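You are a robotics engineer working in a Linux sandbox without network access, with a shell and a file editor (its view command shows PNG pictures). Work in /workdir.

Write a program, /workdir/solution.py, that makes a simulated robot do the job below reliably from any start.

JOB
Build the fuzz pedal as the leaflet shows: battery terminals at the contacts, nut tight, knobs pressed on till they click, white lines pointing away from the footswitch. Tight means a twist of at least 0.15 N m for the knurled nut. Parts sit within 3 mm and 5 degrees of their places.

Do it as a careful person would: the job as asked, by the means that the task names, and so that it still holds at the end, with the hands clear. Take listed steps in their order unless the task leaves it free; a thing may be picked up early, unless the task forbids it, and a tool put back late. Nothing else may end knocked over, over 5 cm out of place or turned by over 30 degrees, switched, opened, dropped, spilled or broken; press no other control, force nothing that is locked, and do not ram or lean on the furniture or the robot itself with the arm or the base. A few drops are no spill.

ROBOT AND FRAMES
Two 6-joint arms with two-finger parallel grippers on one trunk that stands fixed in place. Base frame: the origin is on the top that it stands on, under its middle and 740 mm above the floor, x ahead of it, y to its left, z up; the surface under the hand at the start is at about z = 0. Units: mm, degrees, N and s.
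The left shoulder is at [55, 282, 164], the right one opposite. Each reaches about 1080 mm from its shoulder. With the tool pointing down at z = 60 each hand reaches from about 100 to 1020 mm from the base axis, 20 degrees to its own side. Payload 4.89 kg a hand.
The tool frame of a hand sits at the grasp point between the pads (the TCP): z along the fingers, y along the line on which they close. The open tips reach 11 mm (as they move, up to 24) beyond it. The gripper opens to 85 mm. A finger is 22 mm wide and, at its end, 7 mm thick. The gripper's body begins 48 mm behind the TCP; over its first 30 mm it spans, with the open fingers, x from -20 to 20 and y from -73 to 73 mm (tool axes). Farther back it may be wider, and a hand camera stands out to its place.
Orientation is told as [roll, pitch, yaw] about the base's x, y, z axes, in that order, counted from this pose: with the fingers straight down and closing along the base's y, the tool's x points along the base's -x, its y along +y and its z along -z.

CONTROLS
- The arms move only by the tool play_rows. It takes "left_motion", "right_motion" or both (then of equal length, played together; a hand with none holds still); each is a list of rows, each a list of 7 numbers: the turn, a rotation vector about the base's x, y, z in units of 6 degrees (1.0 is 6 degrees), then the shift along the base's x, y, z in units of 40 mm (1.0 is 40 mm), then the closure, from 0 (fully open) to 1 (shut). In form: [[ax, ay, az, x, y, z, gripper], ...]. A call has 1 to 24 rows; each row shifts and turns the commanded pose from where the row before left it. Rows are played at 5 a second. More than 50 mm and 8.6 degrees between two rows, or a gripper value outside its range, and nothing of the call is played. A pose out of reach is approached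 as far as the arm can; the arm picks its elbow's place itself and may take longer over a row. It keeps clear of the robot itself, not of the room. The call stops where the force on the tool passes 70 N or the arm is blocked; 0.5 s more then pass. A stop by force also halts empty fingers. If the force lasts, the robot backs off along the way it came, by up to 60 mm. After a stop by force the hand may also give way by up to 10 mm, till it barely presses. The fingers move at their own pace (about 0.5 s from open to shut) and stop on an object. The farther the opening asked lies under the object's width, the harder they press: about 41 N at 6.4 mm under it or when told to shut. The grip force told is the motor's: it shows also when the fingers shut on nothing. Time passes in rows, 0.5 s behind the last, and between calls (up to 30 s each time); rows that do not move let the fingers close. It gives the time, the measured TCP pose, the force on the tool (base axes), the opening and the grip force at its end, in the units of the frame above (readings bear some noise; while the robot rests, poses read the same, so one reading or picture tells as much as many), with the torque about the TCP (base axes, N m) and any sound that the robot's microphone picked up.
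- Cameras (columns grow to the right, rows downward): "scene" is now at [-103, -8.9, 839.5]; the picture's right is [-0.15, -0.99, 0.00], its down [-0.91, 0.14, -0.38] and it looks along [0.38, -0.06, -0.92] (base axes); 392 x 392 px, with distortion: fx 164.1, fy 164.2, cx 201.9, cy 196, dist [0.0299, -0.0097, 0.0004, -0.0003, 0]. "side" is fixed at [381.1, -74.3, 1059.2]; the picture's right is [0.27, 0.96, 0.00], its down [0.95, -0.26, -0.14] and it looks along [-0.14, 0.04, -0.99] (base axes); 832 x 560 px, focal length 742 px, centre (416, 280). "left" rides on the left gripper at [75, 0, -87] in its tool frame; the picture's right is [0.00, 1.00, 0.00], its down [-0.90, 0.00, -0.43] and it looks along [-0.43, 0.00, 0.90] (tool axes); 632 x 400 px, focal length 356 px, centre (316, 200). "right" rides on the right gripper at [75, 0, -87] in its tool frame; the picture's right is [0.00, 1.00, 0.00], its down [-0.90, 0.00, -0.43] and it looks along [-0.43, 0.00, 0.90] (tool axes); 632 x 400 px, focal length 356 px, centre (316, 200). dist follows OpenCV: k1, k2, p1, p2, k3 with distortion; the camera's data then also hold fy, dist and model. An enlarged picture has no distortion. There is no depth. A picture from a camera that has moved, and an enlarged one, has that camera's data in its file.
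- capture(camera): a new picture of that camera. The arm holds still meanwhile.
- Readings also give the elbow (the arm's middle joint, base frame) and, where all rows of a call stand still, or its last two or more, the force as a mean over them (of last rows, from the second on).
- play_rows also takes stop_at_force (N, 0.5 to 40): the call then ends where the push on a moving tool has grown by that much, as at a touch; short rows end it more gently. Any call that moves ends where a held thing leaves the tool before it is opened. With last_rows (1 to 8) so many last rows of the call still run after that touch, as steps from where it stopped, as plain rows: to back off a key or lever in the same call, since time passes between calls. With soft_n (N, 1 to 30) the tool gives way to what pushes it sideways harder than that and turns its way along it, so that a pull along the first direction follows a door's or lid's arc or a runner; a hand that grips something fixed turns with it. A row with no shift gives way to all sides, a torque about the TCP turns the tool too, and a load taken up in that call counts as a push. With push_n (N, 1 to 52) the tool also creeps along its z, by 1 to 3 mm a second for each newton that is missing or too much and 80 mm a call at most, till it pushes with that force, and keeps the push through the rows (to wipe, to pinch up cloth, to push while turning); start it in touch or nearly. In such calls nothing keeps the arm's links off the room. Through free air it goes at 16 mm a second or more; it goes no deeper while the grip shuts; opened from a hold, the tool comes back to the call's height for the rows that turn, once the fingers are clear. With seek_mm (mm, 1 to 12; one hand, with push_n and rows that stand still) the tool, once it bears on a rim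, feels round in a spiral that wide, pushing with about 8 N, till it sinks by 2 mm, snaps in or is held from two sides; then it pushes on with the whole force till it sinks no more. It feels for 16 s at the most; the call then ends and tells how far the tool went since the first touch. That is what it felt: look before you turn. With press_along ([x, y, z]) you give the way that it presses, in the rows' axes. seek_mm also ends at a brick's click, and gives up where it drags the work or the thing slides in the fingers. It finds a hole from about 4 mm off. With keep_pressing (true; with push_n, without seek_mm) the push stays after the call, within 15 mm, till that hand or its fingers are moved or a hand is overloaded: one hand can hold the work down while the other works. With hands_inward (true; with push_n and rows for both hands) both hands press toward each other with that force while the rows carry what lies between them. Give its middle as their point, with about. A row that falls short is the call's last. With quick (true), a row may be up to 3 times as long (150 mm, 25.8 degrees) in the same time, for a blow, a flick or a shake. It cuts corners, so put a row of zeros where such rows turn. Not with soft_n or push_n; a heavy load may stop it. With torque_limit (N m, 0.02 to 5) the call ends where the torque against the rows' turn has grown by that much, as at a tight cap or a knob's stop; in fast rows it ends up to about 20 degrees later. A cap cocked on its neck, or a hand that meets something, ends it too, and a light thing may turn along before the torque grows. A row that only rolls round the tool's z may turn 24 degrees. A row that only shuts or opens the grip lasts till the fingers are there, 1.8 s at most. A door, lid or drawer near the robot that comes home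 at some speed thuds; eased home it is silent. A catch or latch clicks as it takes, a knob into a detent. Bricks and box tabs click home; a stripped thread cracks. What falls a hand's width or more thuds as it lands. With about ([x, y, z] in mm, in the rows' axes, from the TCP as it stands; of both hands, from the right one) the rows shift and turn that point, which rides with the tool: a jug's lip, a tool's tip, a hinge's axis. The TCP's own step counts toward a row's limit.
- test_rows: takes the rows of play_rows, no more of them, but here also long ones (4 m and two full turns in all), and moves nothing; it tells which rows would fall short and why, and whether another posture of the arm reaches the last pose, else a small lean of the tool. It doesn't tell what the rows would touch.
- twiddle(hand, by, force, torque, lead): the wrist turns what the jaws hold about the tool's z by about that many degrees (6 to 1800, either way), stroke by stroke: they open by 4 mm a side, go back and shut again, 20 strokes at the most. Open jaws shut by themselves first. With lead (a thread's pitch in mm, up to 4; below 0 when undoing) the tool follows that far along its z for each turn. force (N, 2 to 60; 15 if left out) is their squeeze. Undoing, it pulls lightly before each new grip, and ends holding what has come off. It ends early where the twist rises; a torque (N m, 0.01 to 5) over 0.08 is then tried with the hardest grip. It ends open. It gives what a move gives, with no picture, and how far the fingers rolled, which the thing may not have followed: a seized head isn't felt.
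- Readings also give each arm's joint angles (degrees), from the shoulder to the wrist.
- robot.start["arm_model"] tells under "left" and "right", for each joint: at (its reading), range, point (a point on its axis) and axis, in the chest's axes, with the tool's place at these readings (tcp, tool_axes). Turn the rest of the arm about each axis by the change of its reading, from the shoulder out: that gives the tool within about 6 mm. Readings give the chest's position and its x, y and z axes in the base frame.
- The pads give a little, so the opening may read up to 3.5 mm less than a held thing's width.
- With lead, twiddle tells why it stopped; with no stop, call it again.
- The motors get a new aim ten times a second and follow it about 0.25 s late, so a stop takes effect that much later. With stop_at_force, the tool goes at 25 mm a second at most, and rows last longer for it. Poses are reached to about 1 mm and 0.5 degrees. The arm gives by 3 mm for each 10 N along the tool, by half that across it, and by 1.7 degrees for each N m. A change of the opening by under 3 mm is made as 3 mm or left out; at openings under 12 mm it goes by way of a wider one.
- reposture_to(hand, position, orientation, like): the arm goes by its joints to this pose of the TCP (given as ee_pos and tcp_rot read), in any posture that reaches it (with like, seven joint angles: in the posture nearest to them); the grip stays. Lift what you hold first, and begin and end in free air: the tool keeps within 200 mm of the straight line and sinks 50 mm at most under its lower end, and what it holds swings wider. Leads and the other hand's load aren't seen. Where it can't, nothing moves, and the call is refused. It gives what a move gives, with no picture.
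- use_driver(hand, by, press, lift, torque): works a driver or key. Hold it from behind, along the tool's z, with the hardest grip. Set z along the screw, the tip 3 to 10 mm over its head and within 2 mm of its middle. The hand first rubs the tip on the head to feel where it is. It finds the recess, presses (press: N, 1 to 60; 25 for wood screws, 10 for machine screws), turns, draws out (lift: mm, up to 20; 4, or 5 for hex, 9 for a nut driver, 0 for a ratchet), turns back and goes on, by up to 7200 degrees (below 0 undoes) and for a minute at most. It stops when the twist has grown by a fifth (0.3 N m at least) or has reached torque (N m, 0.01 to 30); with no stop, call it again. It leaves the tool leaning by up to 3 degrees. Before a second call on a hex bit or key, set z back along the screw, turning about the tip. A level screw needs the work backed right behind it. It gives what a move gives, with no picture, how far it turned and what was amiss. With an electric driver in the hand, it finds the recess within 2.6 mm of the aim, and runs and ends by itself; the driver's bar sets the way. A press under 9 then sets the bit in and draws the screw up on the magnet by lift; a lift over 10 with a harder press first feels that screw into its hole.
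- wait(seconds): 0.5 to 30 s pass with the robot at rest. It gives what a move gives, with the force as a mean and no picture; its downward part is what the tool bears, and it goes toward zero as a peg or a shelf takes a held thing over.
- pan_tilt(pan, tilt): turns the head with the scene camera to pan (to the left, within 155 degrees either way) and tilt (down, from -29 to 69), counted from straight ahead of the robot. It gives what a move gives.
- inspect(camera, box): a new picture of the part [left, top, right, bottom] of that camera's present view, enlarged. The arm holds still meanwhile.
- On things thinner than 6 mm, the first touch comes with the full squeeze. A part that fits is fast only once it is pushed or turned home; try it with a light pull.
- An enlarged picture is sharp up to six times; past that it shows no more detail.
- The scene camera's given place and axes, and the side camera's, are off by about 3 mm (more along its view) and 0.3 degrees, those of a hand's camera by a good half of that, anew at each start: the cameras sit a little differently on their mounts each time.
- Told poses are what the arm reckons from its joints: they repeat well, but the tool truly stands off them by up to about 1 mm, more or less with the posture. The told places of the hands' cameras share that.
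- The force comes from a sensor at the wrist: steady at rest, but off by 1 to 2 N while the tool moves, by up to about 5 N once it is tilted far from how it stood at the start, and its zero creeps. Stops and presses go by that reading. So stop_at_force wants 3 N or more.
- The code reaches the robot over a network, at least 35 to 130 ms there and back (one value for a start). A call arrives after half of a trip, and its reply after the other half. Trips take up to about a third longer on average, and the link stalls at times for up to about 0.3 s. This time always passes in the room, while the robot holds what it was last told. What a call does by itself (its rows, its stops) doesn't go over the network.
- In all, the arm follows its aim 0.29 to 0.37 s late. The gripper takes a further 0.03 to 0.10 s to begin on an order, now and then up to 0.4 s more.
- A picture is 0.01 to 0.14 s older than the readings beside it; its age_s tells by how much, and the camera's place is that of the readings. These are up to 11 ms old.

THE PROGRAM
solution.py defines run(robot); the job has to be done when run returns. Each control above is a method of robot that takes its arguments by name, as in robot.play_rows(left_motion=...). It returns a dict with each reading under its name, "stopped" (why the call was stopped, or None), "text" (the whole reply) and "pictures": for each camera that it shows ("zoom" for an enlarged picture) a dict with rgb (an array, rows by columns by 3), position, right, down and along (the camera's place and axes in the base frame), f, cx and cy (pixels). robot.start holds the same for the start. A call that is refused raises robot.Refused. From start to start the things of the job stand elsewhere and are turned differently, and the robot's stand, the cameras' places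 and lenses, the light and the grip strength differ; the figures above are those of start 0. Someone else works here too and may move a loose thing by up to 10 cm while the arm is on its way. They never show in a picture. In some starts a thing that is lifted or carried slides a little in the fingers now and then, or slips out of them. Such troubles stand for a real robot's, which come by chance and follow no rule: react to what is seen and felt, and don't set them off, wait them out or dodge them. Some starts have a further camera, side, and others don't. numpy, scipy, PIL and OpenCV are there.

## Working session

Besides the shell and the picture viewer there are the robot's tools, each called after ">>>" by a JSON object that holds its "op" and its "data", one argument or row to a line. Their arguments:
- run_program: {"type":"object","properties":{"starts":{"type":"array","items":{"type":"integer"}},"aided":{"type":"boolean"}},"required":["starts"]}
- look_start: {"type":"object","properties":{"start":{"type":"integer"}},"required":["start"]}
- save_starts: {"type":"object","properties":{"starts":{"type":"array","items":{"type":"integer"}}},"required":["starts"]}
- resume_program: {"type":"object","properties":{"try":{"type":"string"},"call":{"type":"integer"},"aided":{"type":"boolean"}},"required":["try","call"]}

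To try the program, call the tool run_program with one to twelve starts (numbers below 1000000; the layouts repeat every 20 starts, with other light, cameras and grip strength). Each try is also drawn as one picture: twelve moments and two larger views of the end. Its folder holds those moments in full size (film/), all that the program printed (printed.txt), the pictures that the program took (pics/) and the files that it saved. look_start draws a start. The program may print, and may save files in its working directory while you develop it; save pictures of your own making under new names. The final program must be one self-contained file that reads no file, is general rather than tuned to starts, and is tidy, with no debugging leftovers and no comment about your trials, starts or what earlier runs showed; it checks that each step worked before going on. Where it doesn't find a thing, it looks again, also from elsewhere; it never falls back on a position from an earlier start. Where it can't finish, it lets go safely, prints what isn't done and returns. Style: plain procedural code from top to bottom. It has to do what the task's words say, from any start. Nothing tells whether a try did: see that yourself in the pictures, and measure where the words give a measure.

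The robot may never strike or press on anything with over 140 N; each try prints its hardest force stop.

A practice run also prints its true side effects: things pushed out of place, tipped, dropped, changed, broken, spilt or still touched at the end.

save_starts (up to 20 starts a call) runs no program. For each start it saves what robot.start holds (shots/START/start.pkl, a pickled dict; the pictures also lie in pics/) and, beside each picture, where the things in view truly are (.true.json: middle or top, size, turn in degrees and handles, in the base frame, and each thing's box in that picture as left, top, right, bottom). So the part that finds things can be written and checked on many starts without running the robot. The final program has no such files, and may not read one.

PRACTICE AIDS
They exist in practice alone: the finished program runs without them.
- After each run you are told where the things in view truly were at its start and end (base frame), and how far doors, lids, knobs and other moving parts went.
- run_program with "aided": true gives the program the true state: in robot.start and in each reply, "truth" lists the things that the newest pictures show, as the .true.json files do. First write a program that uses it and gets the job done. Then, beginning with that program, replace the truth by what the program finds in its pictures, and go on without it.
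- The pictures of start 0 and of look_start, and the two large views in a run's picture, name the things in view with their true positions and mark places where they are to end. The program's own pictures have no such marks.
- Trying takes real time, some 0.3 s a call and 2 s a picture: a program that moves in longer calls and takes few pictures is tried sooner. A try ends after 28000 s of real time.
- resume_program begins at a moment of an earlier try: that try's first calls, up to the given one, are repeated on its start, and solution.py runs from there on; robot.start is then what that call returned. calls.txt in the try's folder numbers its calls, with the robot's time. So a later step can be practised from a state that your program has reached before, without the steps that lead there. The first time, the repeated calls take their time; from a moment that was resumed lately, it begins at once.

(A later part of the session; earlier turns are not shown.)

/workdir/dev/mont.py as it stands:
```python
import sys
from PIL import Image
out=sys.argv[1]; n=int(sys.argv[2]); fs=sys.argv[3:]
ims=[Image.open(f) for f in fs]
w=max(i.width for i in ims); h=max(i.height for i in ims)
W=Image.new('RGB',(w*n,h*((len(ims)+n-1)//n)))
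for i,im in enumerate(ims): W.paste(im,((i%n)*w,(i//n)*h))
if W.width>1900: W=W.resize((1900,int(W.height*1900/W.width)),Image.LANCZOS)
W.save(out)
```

View /workdir/pics/m1.png

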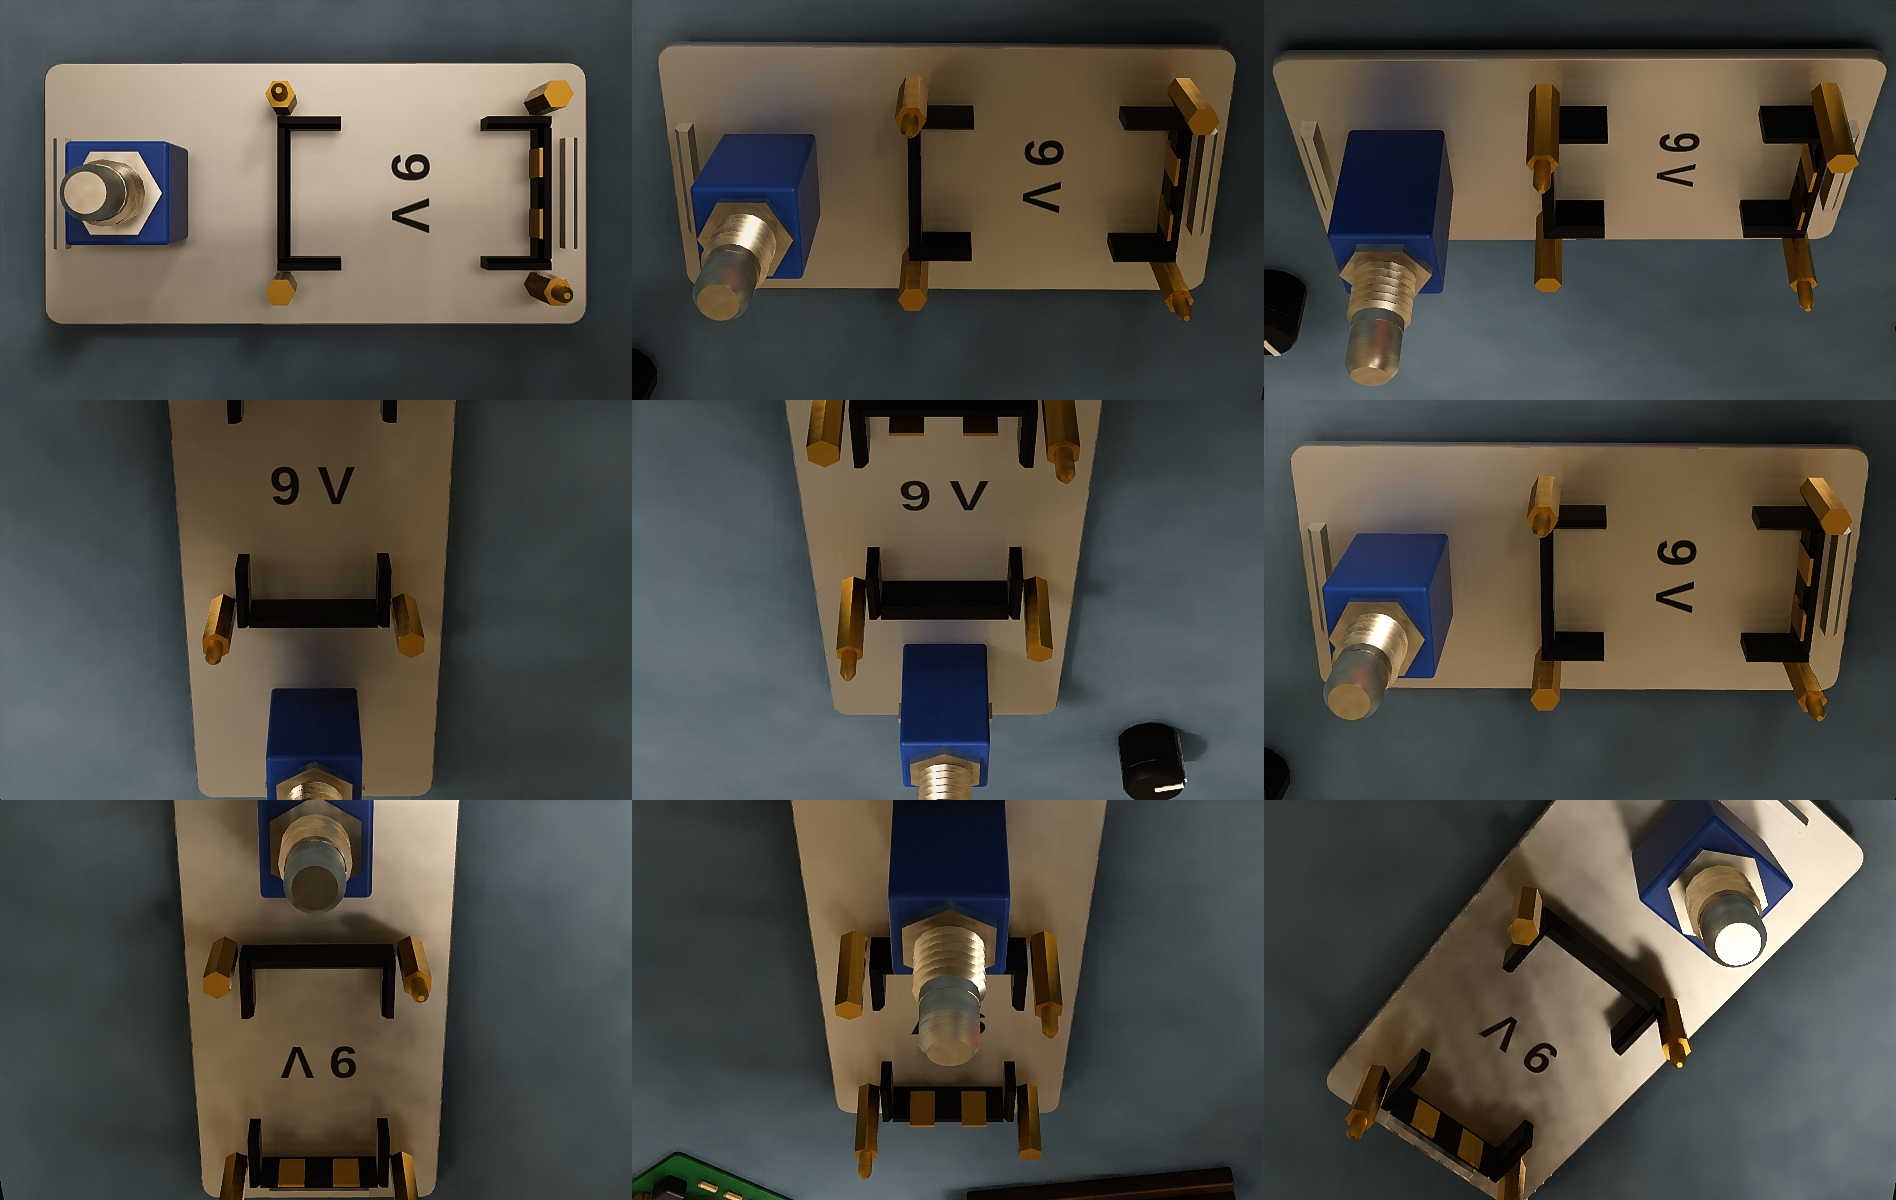

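View /workdir/pics/m2.png

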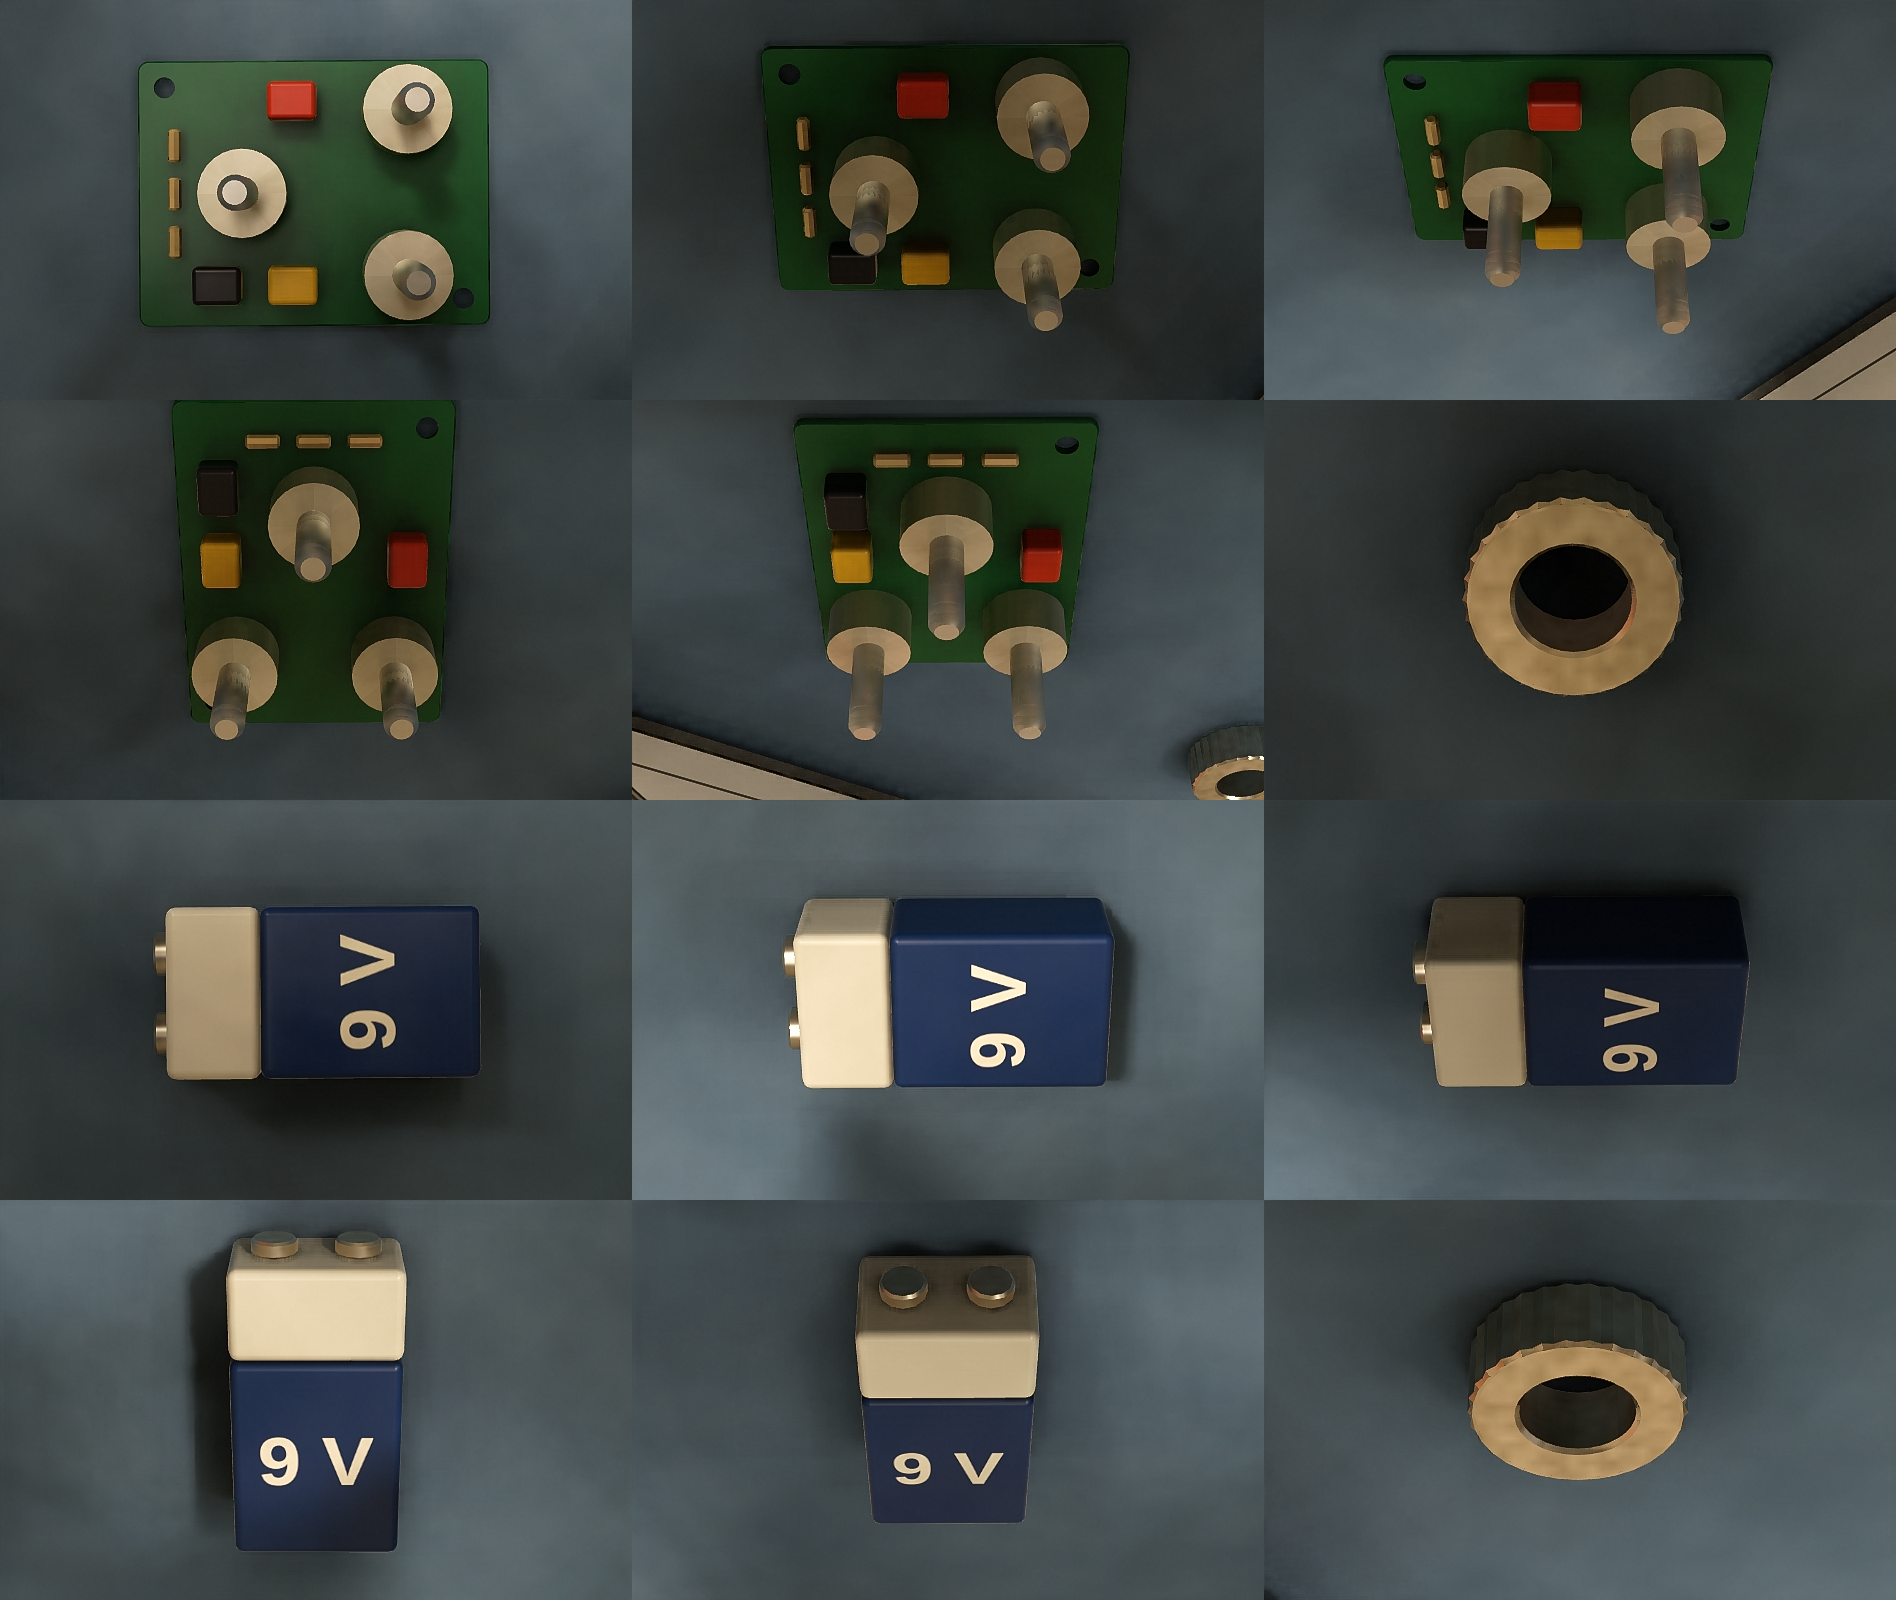

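```bash
cd /workdir; R=runs/003_start0; python3 dev/mont.py pics/m1.png 3 $R/v_shell_?.png $R/v_knob_[012].png $R/v_nut_0.png
```

```text
(no output)
```

View /workdir/pics/m1.png

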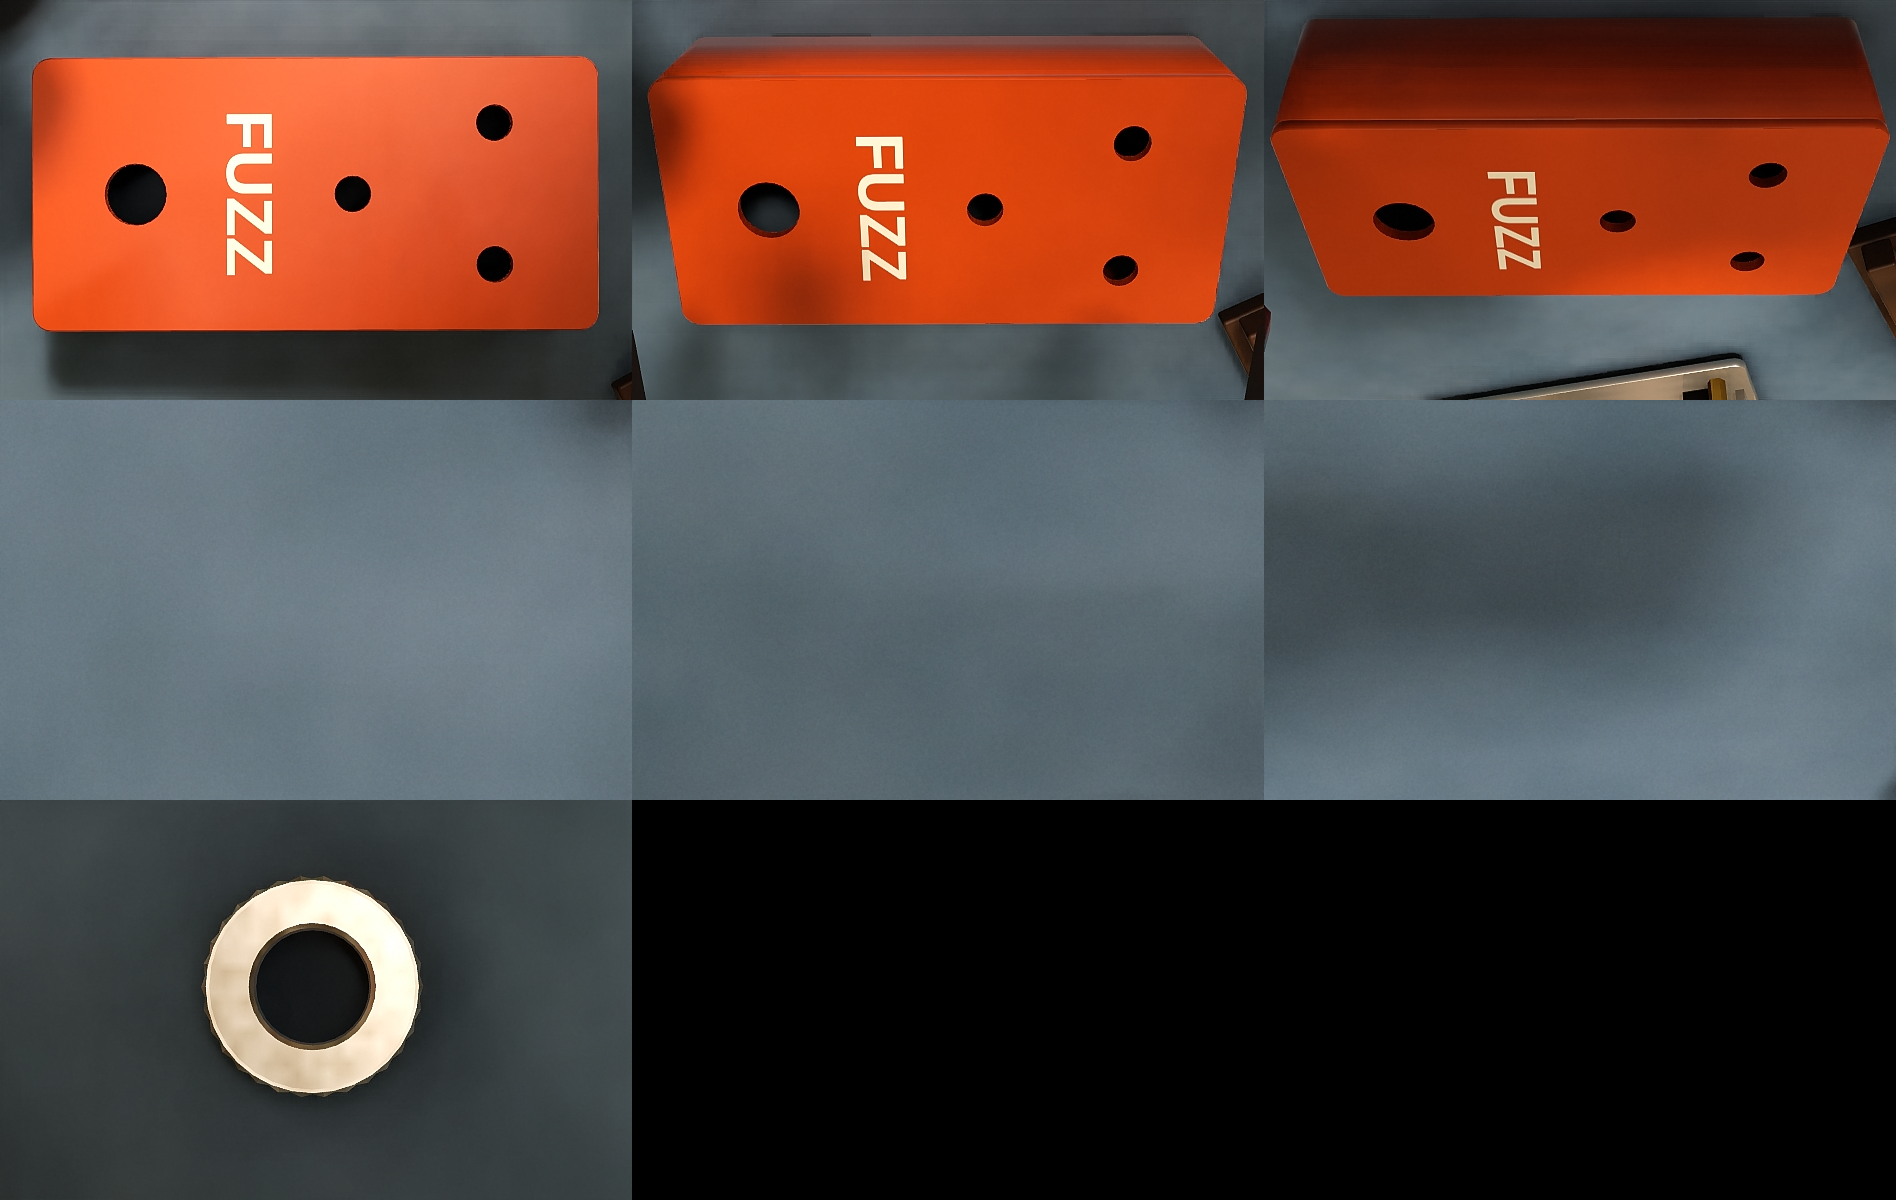

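```bash
cd /workdir; cat > dev/tri.py <<'EOF'
import pickle, numpy as np
R='runs/003_start0/'
def L(n): return pickle.load(open(R+'v_%s.pkl'%n,'rb'))
def ray(p,u,v):
    d=p['along']+p['right']*(u-p['cx'])/p['f']+p['down']*(v-p['cy'])/p['f']
    return p['position'],d/np.linalg.norm(d)
def tri(obs):
    A=np.zeros((3,3));b=np.zeros(3)
    for n,u,v in obs:
        o,d=ray(L(n),u,v);M=np.eye(3)-np.outer(d,d);A+=M;b+=M@o
    return np.linalg.solve(A,b)
def loc(P,c,yaw):
    a=np.radians(yaw);d=P-np.array([c[0],c[1],0])
    return np.round([d[0]*np.cos(a)+d[1]*np.sin(a),-d[0]*np.sin(a)+d[1]*np.cos(a),d[2]],1)
def T(nm,pts):
    return tri([('%s_%d'%(nm,i),u-632*(i%3),v-400*(i//3)) for i,u,v in pts])
if __name__=='__main__':
    c=(277,-37),-11
    for k,pts in {
     'button top':[(0,86,191),(1,721,301),(2,1372,371),(5,1351,704),(6,313,888),(7,949,1048),(8,1737,943)],
     'plain top (-,+)':[(0,559,93),(1,1203,120),(2,1842,162),(3,823,455)][:3],
     'plain top (+,-)':[(0,281,292),(1,913,299),(2,1547,284),(3,411,645),(6,216,986)],
     'pin tip (-,-)':[(0,279,91),(1,909,132),(2,1542,190),(3,213,659),(6,422,996)],
     'pin tip (+,+)':[(0,567,294),(1,1186,317),(2,1806,308)],
     'cube corner(-,-)':[(0,66,142),(1,692,190),(2,1329,231)],
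     'cube corner(-,+)':[(0,168,142),(1,806,190),(2,1447,231)],
     'cube corner(+,+)':[(0,168,244),(1,802,277),(2,1442,292)],
     'bracket end (-,-) top':[(0,341,122),(1,974,126),(2,1607,141)],
     'bracket end (+,-) top':[(0,341,264),(1,971,257),(2,1604,236)],
     'bracket end (-,+) top':[(0,488,122),(1,1126,126),(2,1765,141)],
     '9 centre':[(0,405,167),(1,1039,152),(2,1676,143)],
    }.items(): print(k,loc(T('chassis',pts),*c))
    p=L('chassis_0')
    def onz(p,u,v,z):
        o,d=ray(p,u,v);return o+d*(z-o[2])/d[2]
    for k,(u,v,z) in {'left':(46,194,3),'right':(586,194,3),'top':(316,63,3),'bot':(316,323,3),'wall-y out':(277,194,13),'wall-y in':(291,194,13),'wall x- out':(320,116,13),'wall x- in':(320,130,13),'wall x+ in':(320,257,13),'wall x+ out':(320,270,13),'contact':(529,162,12),'wall +y out':(551,194,13),'wall+y in':(538,194,13)}.items():
        print(k,loc(onz(p,u,v,z),*c))
    c=(384,74),-56
    for k,pts in {
     'mid tip':[(0,235,193),(1,867,243),(2,1502,279),(3,313,570),(4,946,632)],
     'tip -':[(0,417,99),(1,1052,160),(2,1686,223),(3,401,729),(4,1029,732)],
     'tip +':[(0,419,281),(1,1045,320),(2,1673,327),(3,226,729),(4,865,732)],
     'hole -':[(0,164,87),(1,789,74),(2,1414,82),(3,427,428),(4,1067,445)],
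     'hole +':[(0,463,298),(1,1089,267),(2,1719,225)],
     'can mid':[(0,241.5,193),(1,873,195),(2,1506,194),(3,314,524),(4,946,546)],
     'red':[(0,292,100),(1,923,101),(2,1555,115),(3,409,567),(4,1042,568)],
     'yel':[(0,293,287),(1,925,269),(2,1558,238),(3,220,567),(4,851,568)],
     'blk':[(0,216,287),(1,852,269),(3,216,495),(4,845,515)],
    }.items(): print(k,loc(T('board',pts),*c))
    p=L('board_0')
    for k,(u,v,z) in {'left':(139,194,1.6),'right':(490,194,1.6),'top':(316,60,1.6),'bot':(316,325,1.6),'can l':(197,193,11),'can r':(286,193,11),'hole l':(154,87,1.6),'hole r':(175,87,1.6),'red a':(268,81,8),'red b':(316,120,8),'res a':(168,129,3),'res b':(180,162,3)}.items():
        print(k,loc(onz(p,u,v,z),*c))
    c=(137,34),-29
    for k,pts in {'big':[(0,136,194),(1,769,210),(2,1404,221)],'mid':[(0,353,194),(1,985,210),(2,1618,221)],'a':[(0,494,122),(1,1132,143),(2,1768,175)],'b':[(0,495,264),(1,1120,271),(2,1747,262)]}.items(): print(k,loc(T('shell',pts),*c))
    p=L('shell_0')
    for k,(u,v,z) in {'left':(33,194,33),'right':(599,194,33),'top':(316,57,33),'bot':(316,330,33),'big l':(105,194,33),'big r':(167,194,33),'l':(335,194,33),'r':(371,194,33),'F':(226,114,33),'Z':(273,275,33)}.items():
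        print(k,loc(onz(p,u,v,z),*c))
    c=(227,186),108
    p=L('battery_0')
    for k,(u,v,z) in {'left':(166,194,17),'right':(480,194,17),'top':(316,107,17),'bot':(316,278,17),'split':(261,194,17),'term':(153,153,9),'term2':(153,233,9)}.items():
        print(k,loc(onz(p,u,v,z),*c))
    p=L('nut_0'); c=(404,171),60
    for k,(u,v,z) in {'out l':(206,186,9),'out r':(419,186,9),'in l':(249,186,9),'in r':(376,186,9),'in2 l':(256,186,9),'in2 r':(369,186,9),'kn':(201,186,8)}.items():
        print(k,loc(onz(p,u,v,z),*c))
    print(p['f'],p['cx'],p['cy'])
EOF
python3 dev/tri.py
```

```text
button top [ -0.3 -39.2  56.7]
plain top (-,+) [-21.9  47.9  24.9]
plain top (+,-) [19.4 -8.  23.5]
pin tip (-,-) [-20.9  -8.   29.7]
pin tip (+,+) [18.2 47.8 31.4]
cube corner(-,-) [-11.1 -48.9  33.2]
cube corner(-,+) [-11.1 -27.7  33.3]
cube corner(+,+) [  8.2 -29.4  33.7]
bracket end (-,-) top [-16.8   4.3  14.9]
bracket end (+,-) top [13.4  4.3 15.5]
bracket end (-,+) top [-16.9  35.5  14.9]
9 centre [-7.6 18.9  6.8]
left [ -1.7 -62.1   3. ]
right [-1.7 59.7  3. ]
top [-31.2  -1.1   3. ]
bot [27.4 -1.2  3. ]
wall-y out [-1.7 -9.5 13. ]
wall-y in [-1.7 -6.5 13. ]
wall x- out [-18.4  -0.2  13. ]
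wall x- in [-15.4  -0.2  13. ]
wall x+ in [11.9 -0.2 13. ]
wall x+ out [14.7 -0.2 13. ]
contact [-8.6 44.9 12. ]
wall +y out [-1.6 49.4 13. ]
wall+y in [-1.6 46.6 13. ]
mid tip [ -0.  -14.1  28.3]
tip - [-15.2  16.   28.1]
tip + [14.8 16.  28.2]
hole - [-20.2 -29.5   0.9]
hole + [18.6 26.9  1.8]
can mid [ -0.1 -14.3   9.5]
red [-17.3  -5.1   6.5]
yel [17.1 -5.   6.5]
blk [ 17.2 -19.    6.8]
left [ -1.2 -34.1   1.6]
right [-1.1 32.2  1.6]
top [-26.4  -0.6   1.6]
bot [23.6 -0.7  1.6]
can l [ -1.3 -22.2  11. ]
can r [-1.2 -6.1 11. ]
hole l [-21.4 -31.3   1.6]
hole r [-21.4 -27.3   1.6]
red a [-21.8  -9.5   8. ]
red b [-14.6  -0.7   8. ]
res a [-13.4 -28.5   3. ]
res b [ -7.2 -26.2   3. ]
big [ -1.4 -38.8  33.1]
mid [-1.5  7.2 33.1]
a [-16.9  37.   33.3]
b [13.2 37.2 33.3]
left [ -1.4 -61.   33. ]
right [-1.7 59.3 33. ]
top [-30.7  -0.8  33. ]
bot [27.3 -0.7 33. ]
big l [ -1.5 -45.7  33. ]
big r [ -1.5 -32.5  33. ]
l [-1.6  3.2 33. ]
r [-1.6 10.9 33. ]
F [-18.5 -20.   33. ]
Z [15.7 -9.9 33. ]
left [ 0.8 23.9 17. ]
right [  0.7 -24.6  17. ]
top [14.2  0.7 17. ]
bot [-12.3   0.8  17. ]
split [ 0.7  9.2 17. ]
term [ 7.4 26.9  9. ]
term2 [-5.4 26.9  9. ]
out l [ -2.6 -12.5   9. ]
out r [-2.6 10.6  9. ]
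in l [-2.6 -7.9  9. ]
in r [-2.6  5.9  9. ]
in2 l [-2.6 -7.1  9. ]
in2 r [-2.6  5.2  9. ]
kn [ -2.6 -13.2   8. ]
1814.0 316.0 200.0
```

```bash
cd /workdir; python3 -c "
import pickle,glob,numpy as np
np.set_printoptions(precision=4,suppress=True)
for i in range(8):
    s=pickle.load(open(f'shots/{i}/start.pkl','rb'))
    for h in ('left','right'):
        p=s['pictures'][h]; m=s['arm_model'][h]; A=np.array(m['tool_axes'])
        print(i,h,A@(p['position']-s[h+'_ee_pos']),A@p['along'],A@p['right'],np.array(m['tcp'])+s['chest position']-s[h+'_ee_pos'])
for f in sorted(glob.glob('runs/003_start0/v_*.pkl'))[:14]:
    p=pickle.load(open(f,'rb')); print(f[-14:],p['R'].T@(p['position']-p['tcp']),p['R'].T@p['along'],p['R'].T@p['right'],p['f'],p['cx'],p['cy'])
"
```

```text
0 left [ 75.2825  -0.5202 -88.2149] [-0.4311 -0.0006  0.9023] [0.0003 1.     0.0008] [0.2 0.  0.1]
0 right [ 75.4698   0.3425 -87.2396] [-0.4312 -0.0007  0.9023] [0.0004 1.     0.0009] [0.1 0.1 0.1]
1 left [ 75.7823   0.1558 -88.3153] [-0.4307 -0.001   0.9025] [-0.0009  1.      0.0006] [0.1 0.  0.3]
1 right [ 74.8998   0.52   -87.4001] [-0.4309 -0.0009  0.9024] [-0.0011  1.      0.0005] [ 0.2 -0.1  0.2]
2 left [ 75.6579   0.0427 -88.6817] [-0.4294 -0.0001  0.9031] [0.0001 1.     0.0001] [0.2 0.  0.3]
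2 right [ 75.1652   0.65   -87.4304] [-0.4293 -0.0002  0.9032] [-0.0002  1.      0.0001] [0.  0.  0.5]
3 left [ 74.9502  -0.987  -88.827 ] [-0.4308  0.0002  0.9025] [-0.0004  1.     -0.0004] [0.1 0.2 0. ]
3 right [ 75.6088  -0.1749 -87.4925] [-0.431   0.0003  0.9024] [-0.0006  1.     -0.0005] [0.  0.  0.3]
4 left [ 75.7176   0.5606 -88.6853] [-0.431  -0.0001  0.9024] [0.001  1.     0.0005] [0.1 0.  0.1]
4 right [ 74.5558   0.5333 -86.8665] [-0.4308 -0.0001  0.9024] [0.001  1.     0.0006] [ 0.2 -0.1 -0.1]
5 left [ 74.7801   0.437  -88.2334] [-0.4304 -0.0003  0.9027] [0.0001 1.     0.0003] [ 0.   0.1 -0.1]
5 right [ 74.7651  -0.1599 -87.3299] [-0.4305 -0.0006  0.9026] [0.0002 1.     0.0007] [0.2 0.1 0. ]
6 left [ 75.9884  -0.1544 -88.4241] [-0.4304 -0.0003  0.9026] [0.0005 1.     0.0005] [0.2 0.1 0. ]
6 right [ 75.3175   0.6087 -87.3849] [-0.4308 -0.0004  0.9025] [0.0001 1.     0.0004] [0.1 0.  0. ]
7 left [ 75.7645   0.3025 -88.4304] [-0.4302  0.0019  0.9028] [ 0.001   1.     -0.0017] [ 0.1 -0.4  0.2]
7 right [ 74.7296   0.3539 -87.4619] [-0.43    0.0019  0.9028] [ 0.0007  1.     -0.0017] [-0.1 -0.4  0.2]
_battery_0.pkl [ 74.7674  -0.3544 -88.4253] [-0.4299  0.0004  0.9029] [-0.0002  1.0001 -0.0006] 1256.6 317.8 201.8
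_battery_1.pkl [ 74.8511  -0.5918 -88.2985] [-0.4307  0.0009  0.9025] [-0.0001  1.     -0.0011] 1183.8 319.3 203.3
_battery_2.pkl [ 74.419   -0.3287 -88.3007] [-0.4302  0.0003  0.9026] [0.0011 1.     0.0004] 1215.8 314.3 191.5
_battery_3.pkl [ 75.3747  -0.3936 -88.3754] [-0.4305 -0.0009  0.9026] [0.0008 1.     0.0014] 1186.3 317.7 203.3
_battery_4.pkl [ 75.4202  -0.236  -88.6329] [-0.4309  0.      0.9024] [0.0011 1.     0.0005] 1242.7 317.7 210.5
/v_board_0.pkl [ 75.4115  -0.3773 -88.0021] [-0.4316  0.0006  0.9021] [-0.0003  1.     -0.0008] 1112.2 312.9 200.0
/v_board_1.pkl [ 74.9211  -0.4993 -88.3038] [-0.4307  0.0004  0.9025] [0.0011 0.9999 0.0001] 1051.1 321.9 201.5
/v_board_2.pkl [ 74.6575  -0.7183 -88.3088] [-0.4308  0.0002  0.9025] [ 0.0002  1.     -0.0001] 1103.6 320.7 201.6
/v_board_3.pkl [ 75.5417  -0.0018 -88.5069] [-0.4308 -0.0004  0.9025] [0.0009 1.     0.0008] 1056.0 317.5 197.0
/v_board_4.pkl [ 75.2436  -0.4813 -88.5494] [-0.4313 -0.      0.9021] [0.001  1.0001 0.0005] 1108.0 314.4 206.2
_chassis_0.pkl [ 75.4386  -0.5922 -88.2739] [-0.4301 -0.0013  0.9028] [0.0002 1.     0.0014] 949.1 318.7 200.0
_chassis_1.pkl [ 75.0476  -0.5723 -88.1311] [-0.4316  0.0001  0.9021] [0.0017 1.     0.0007] 903.3 317.3 201.3
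_chassis_2.pkl [ 74.7887  -0.6349 -88.1677] [-0.4316 -0.0002  0.902 ] [-0.0001  0.9999  0.0003] 949.1 314.7 197.3
_chassis_3.pkl [ 74.3432  -0.0794 -88.2418] [-0.4314  0.0003  0.9022] [-0.0005  1.     -0.0005] 906.8 319.8 201.3
```

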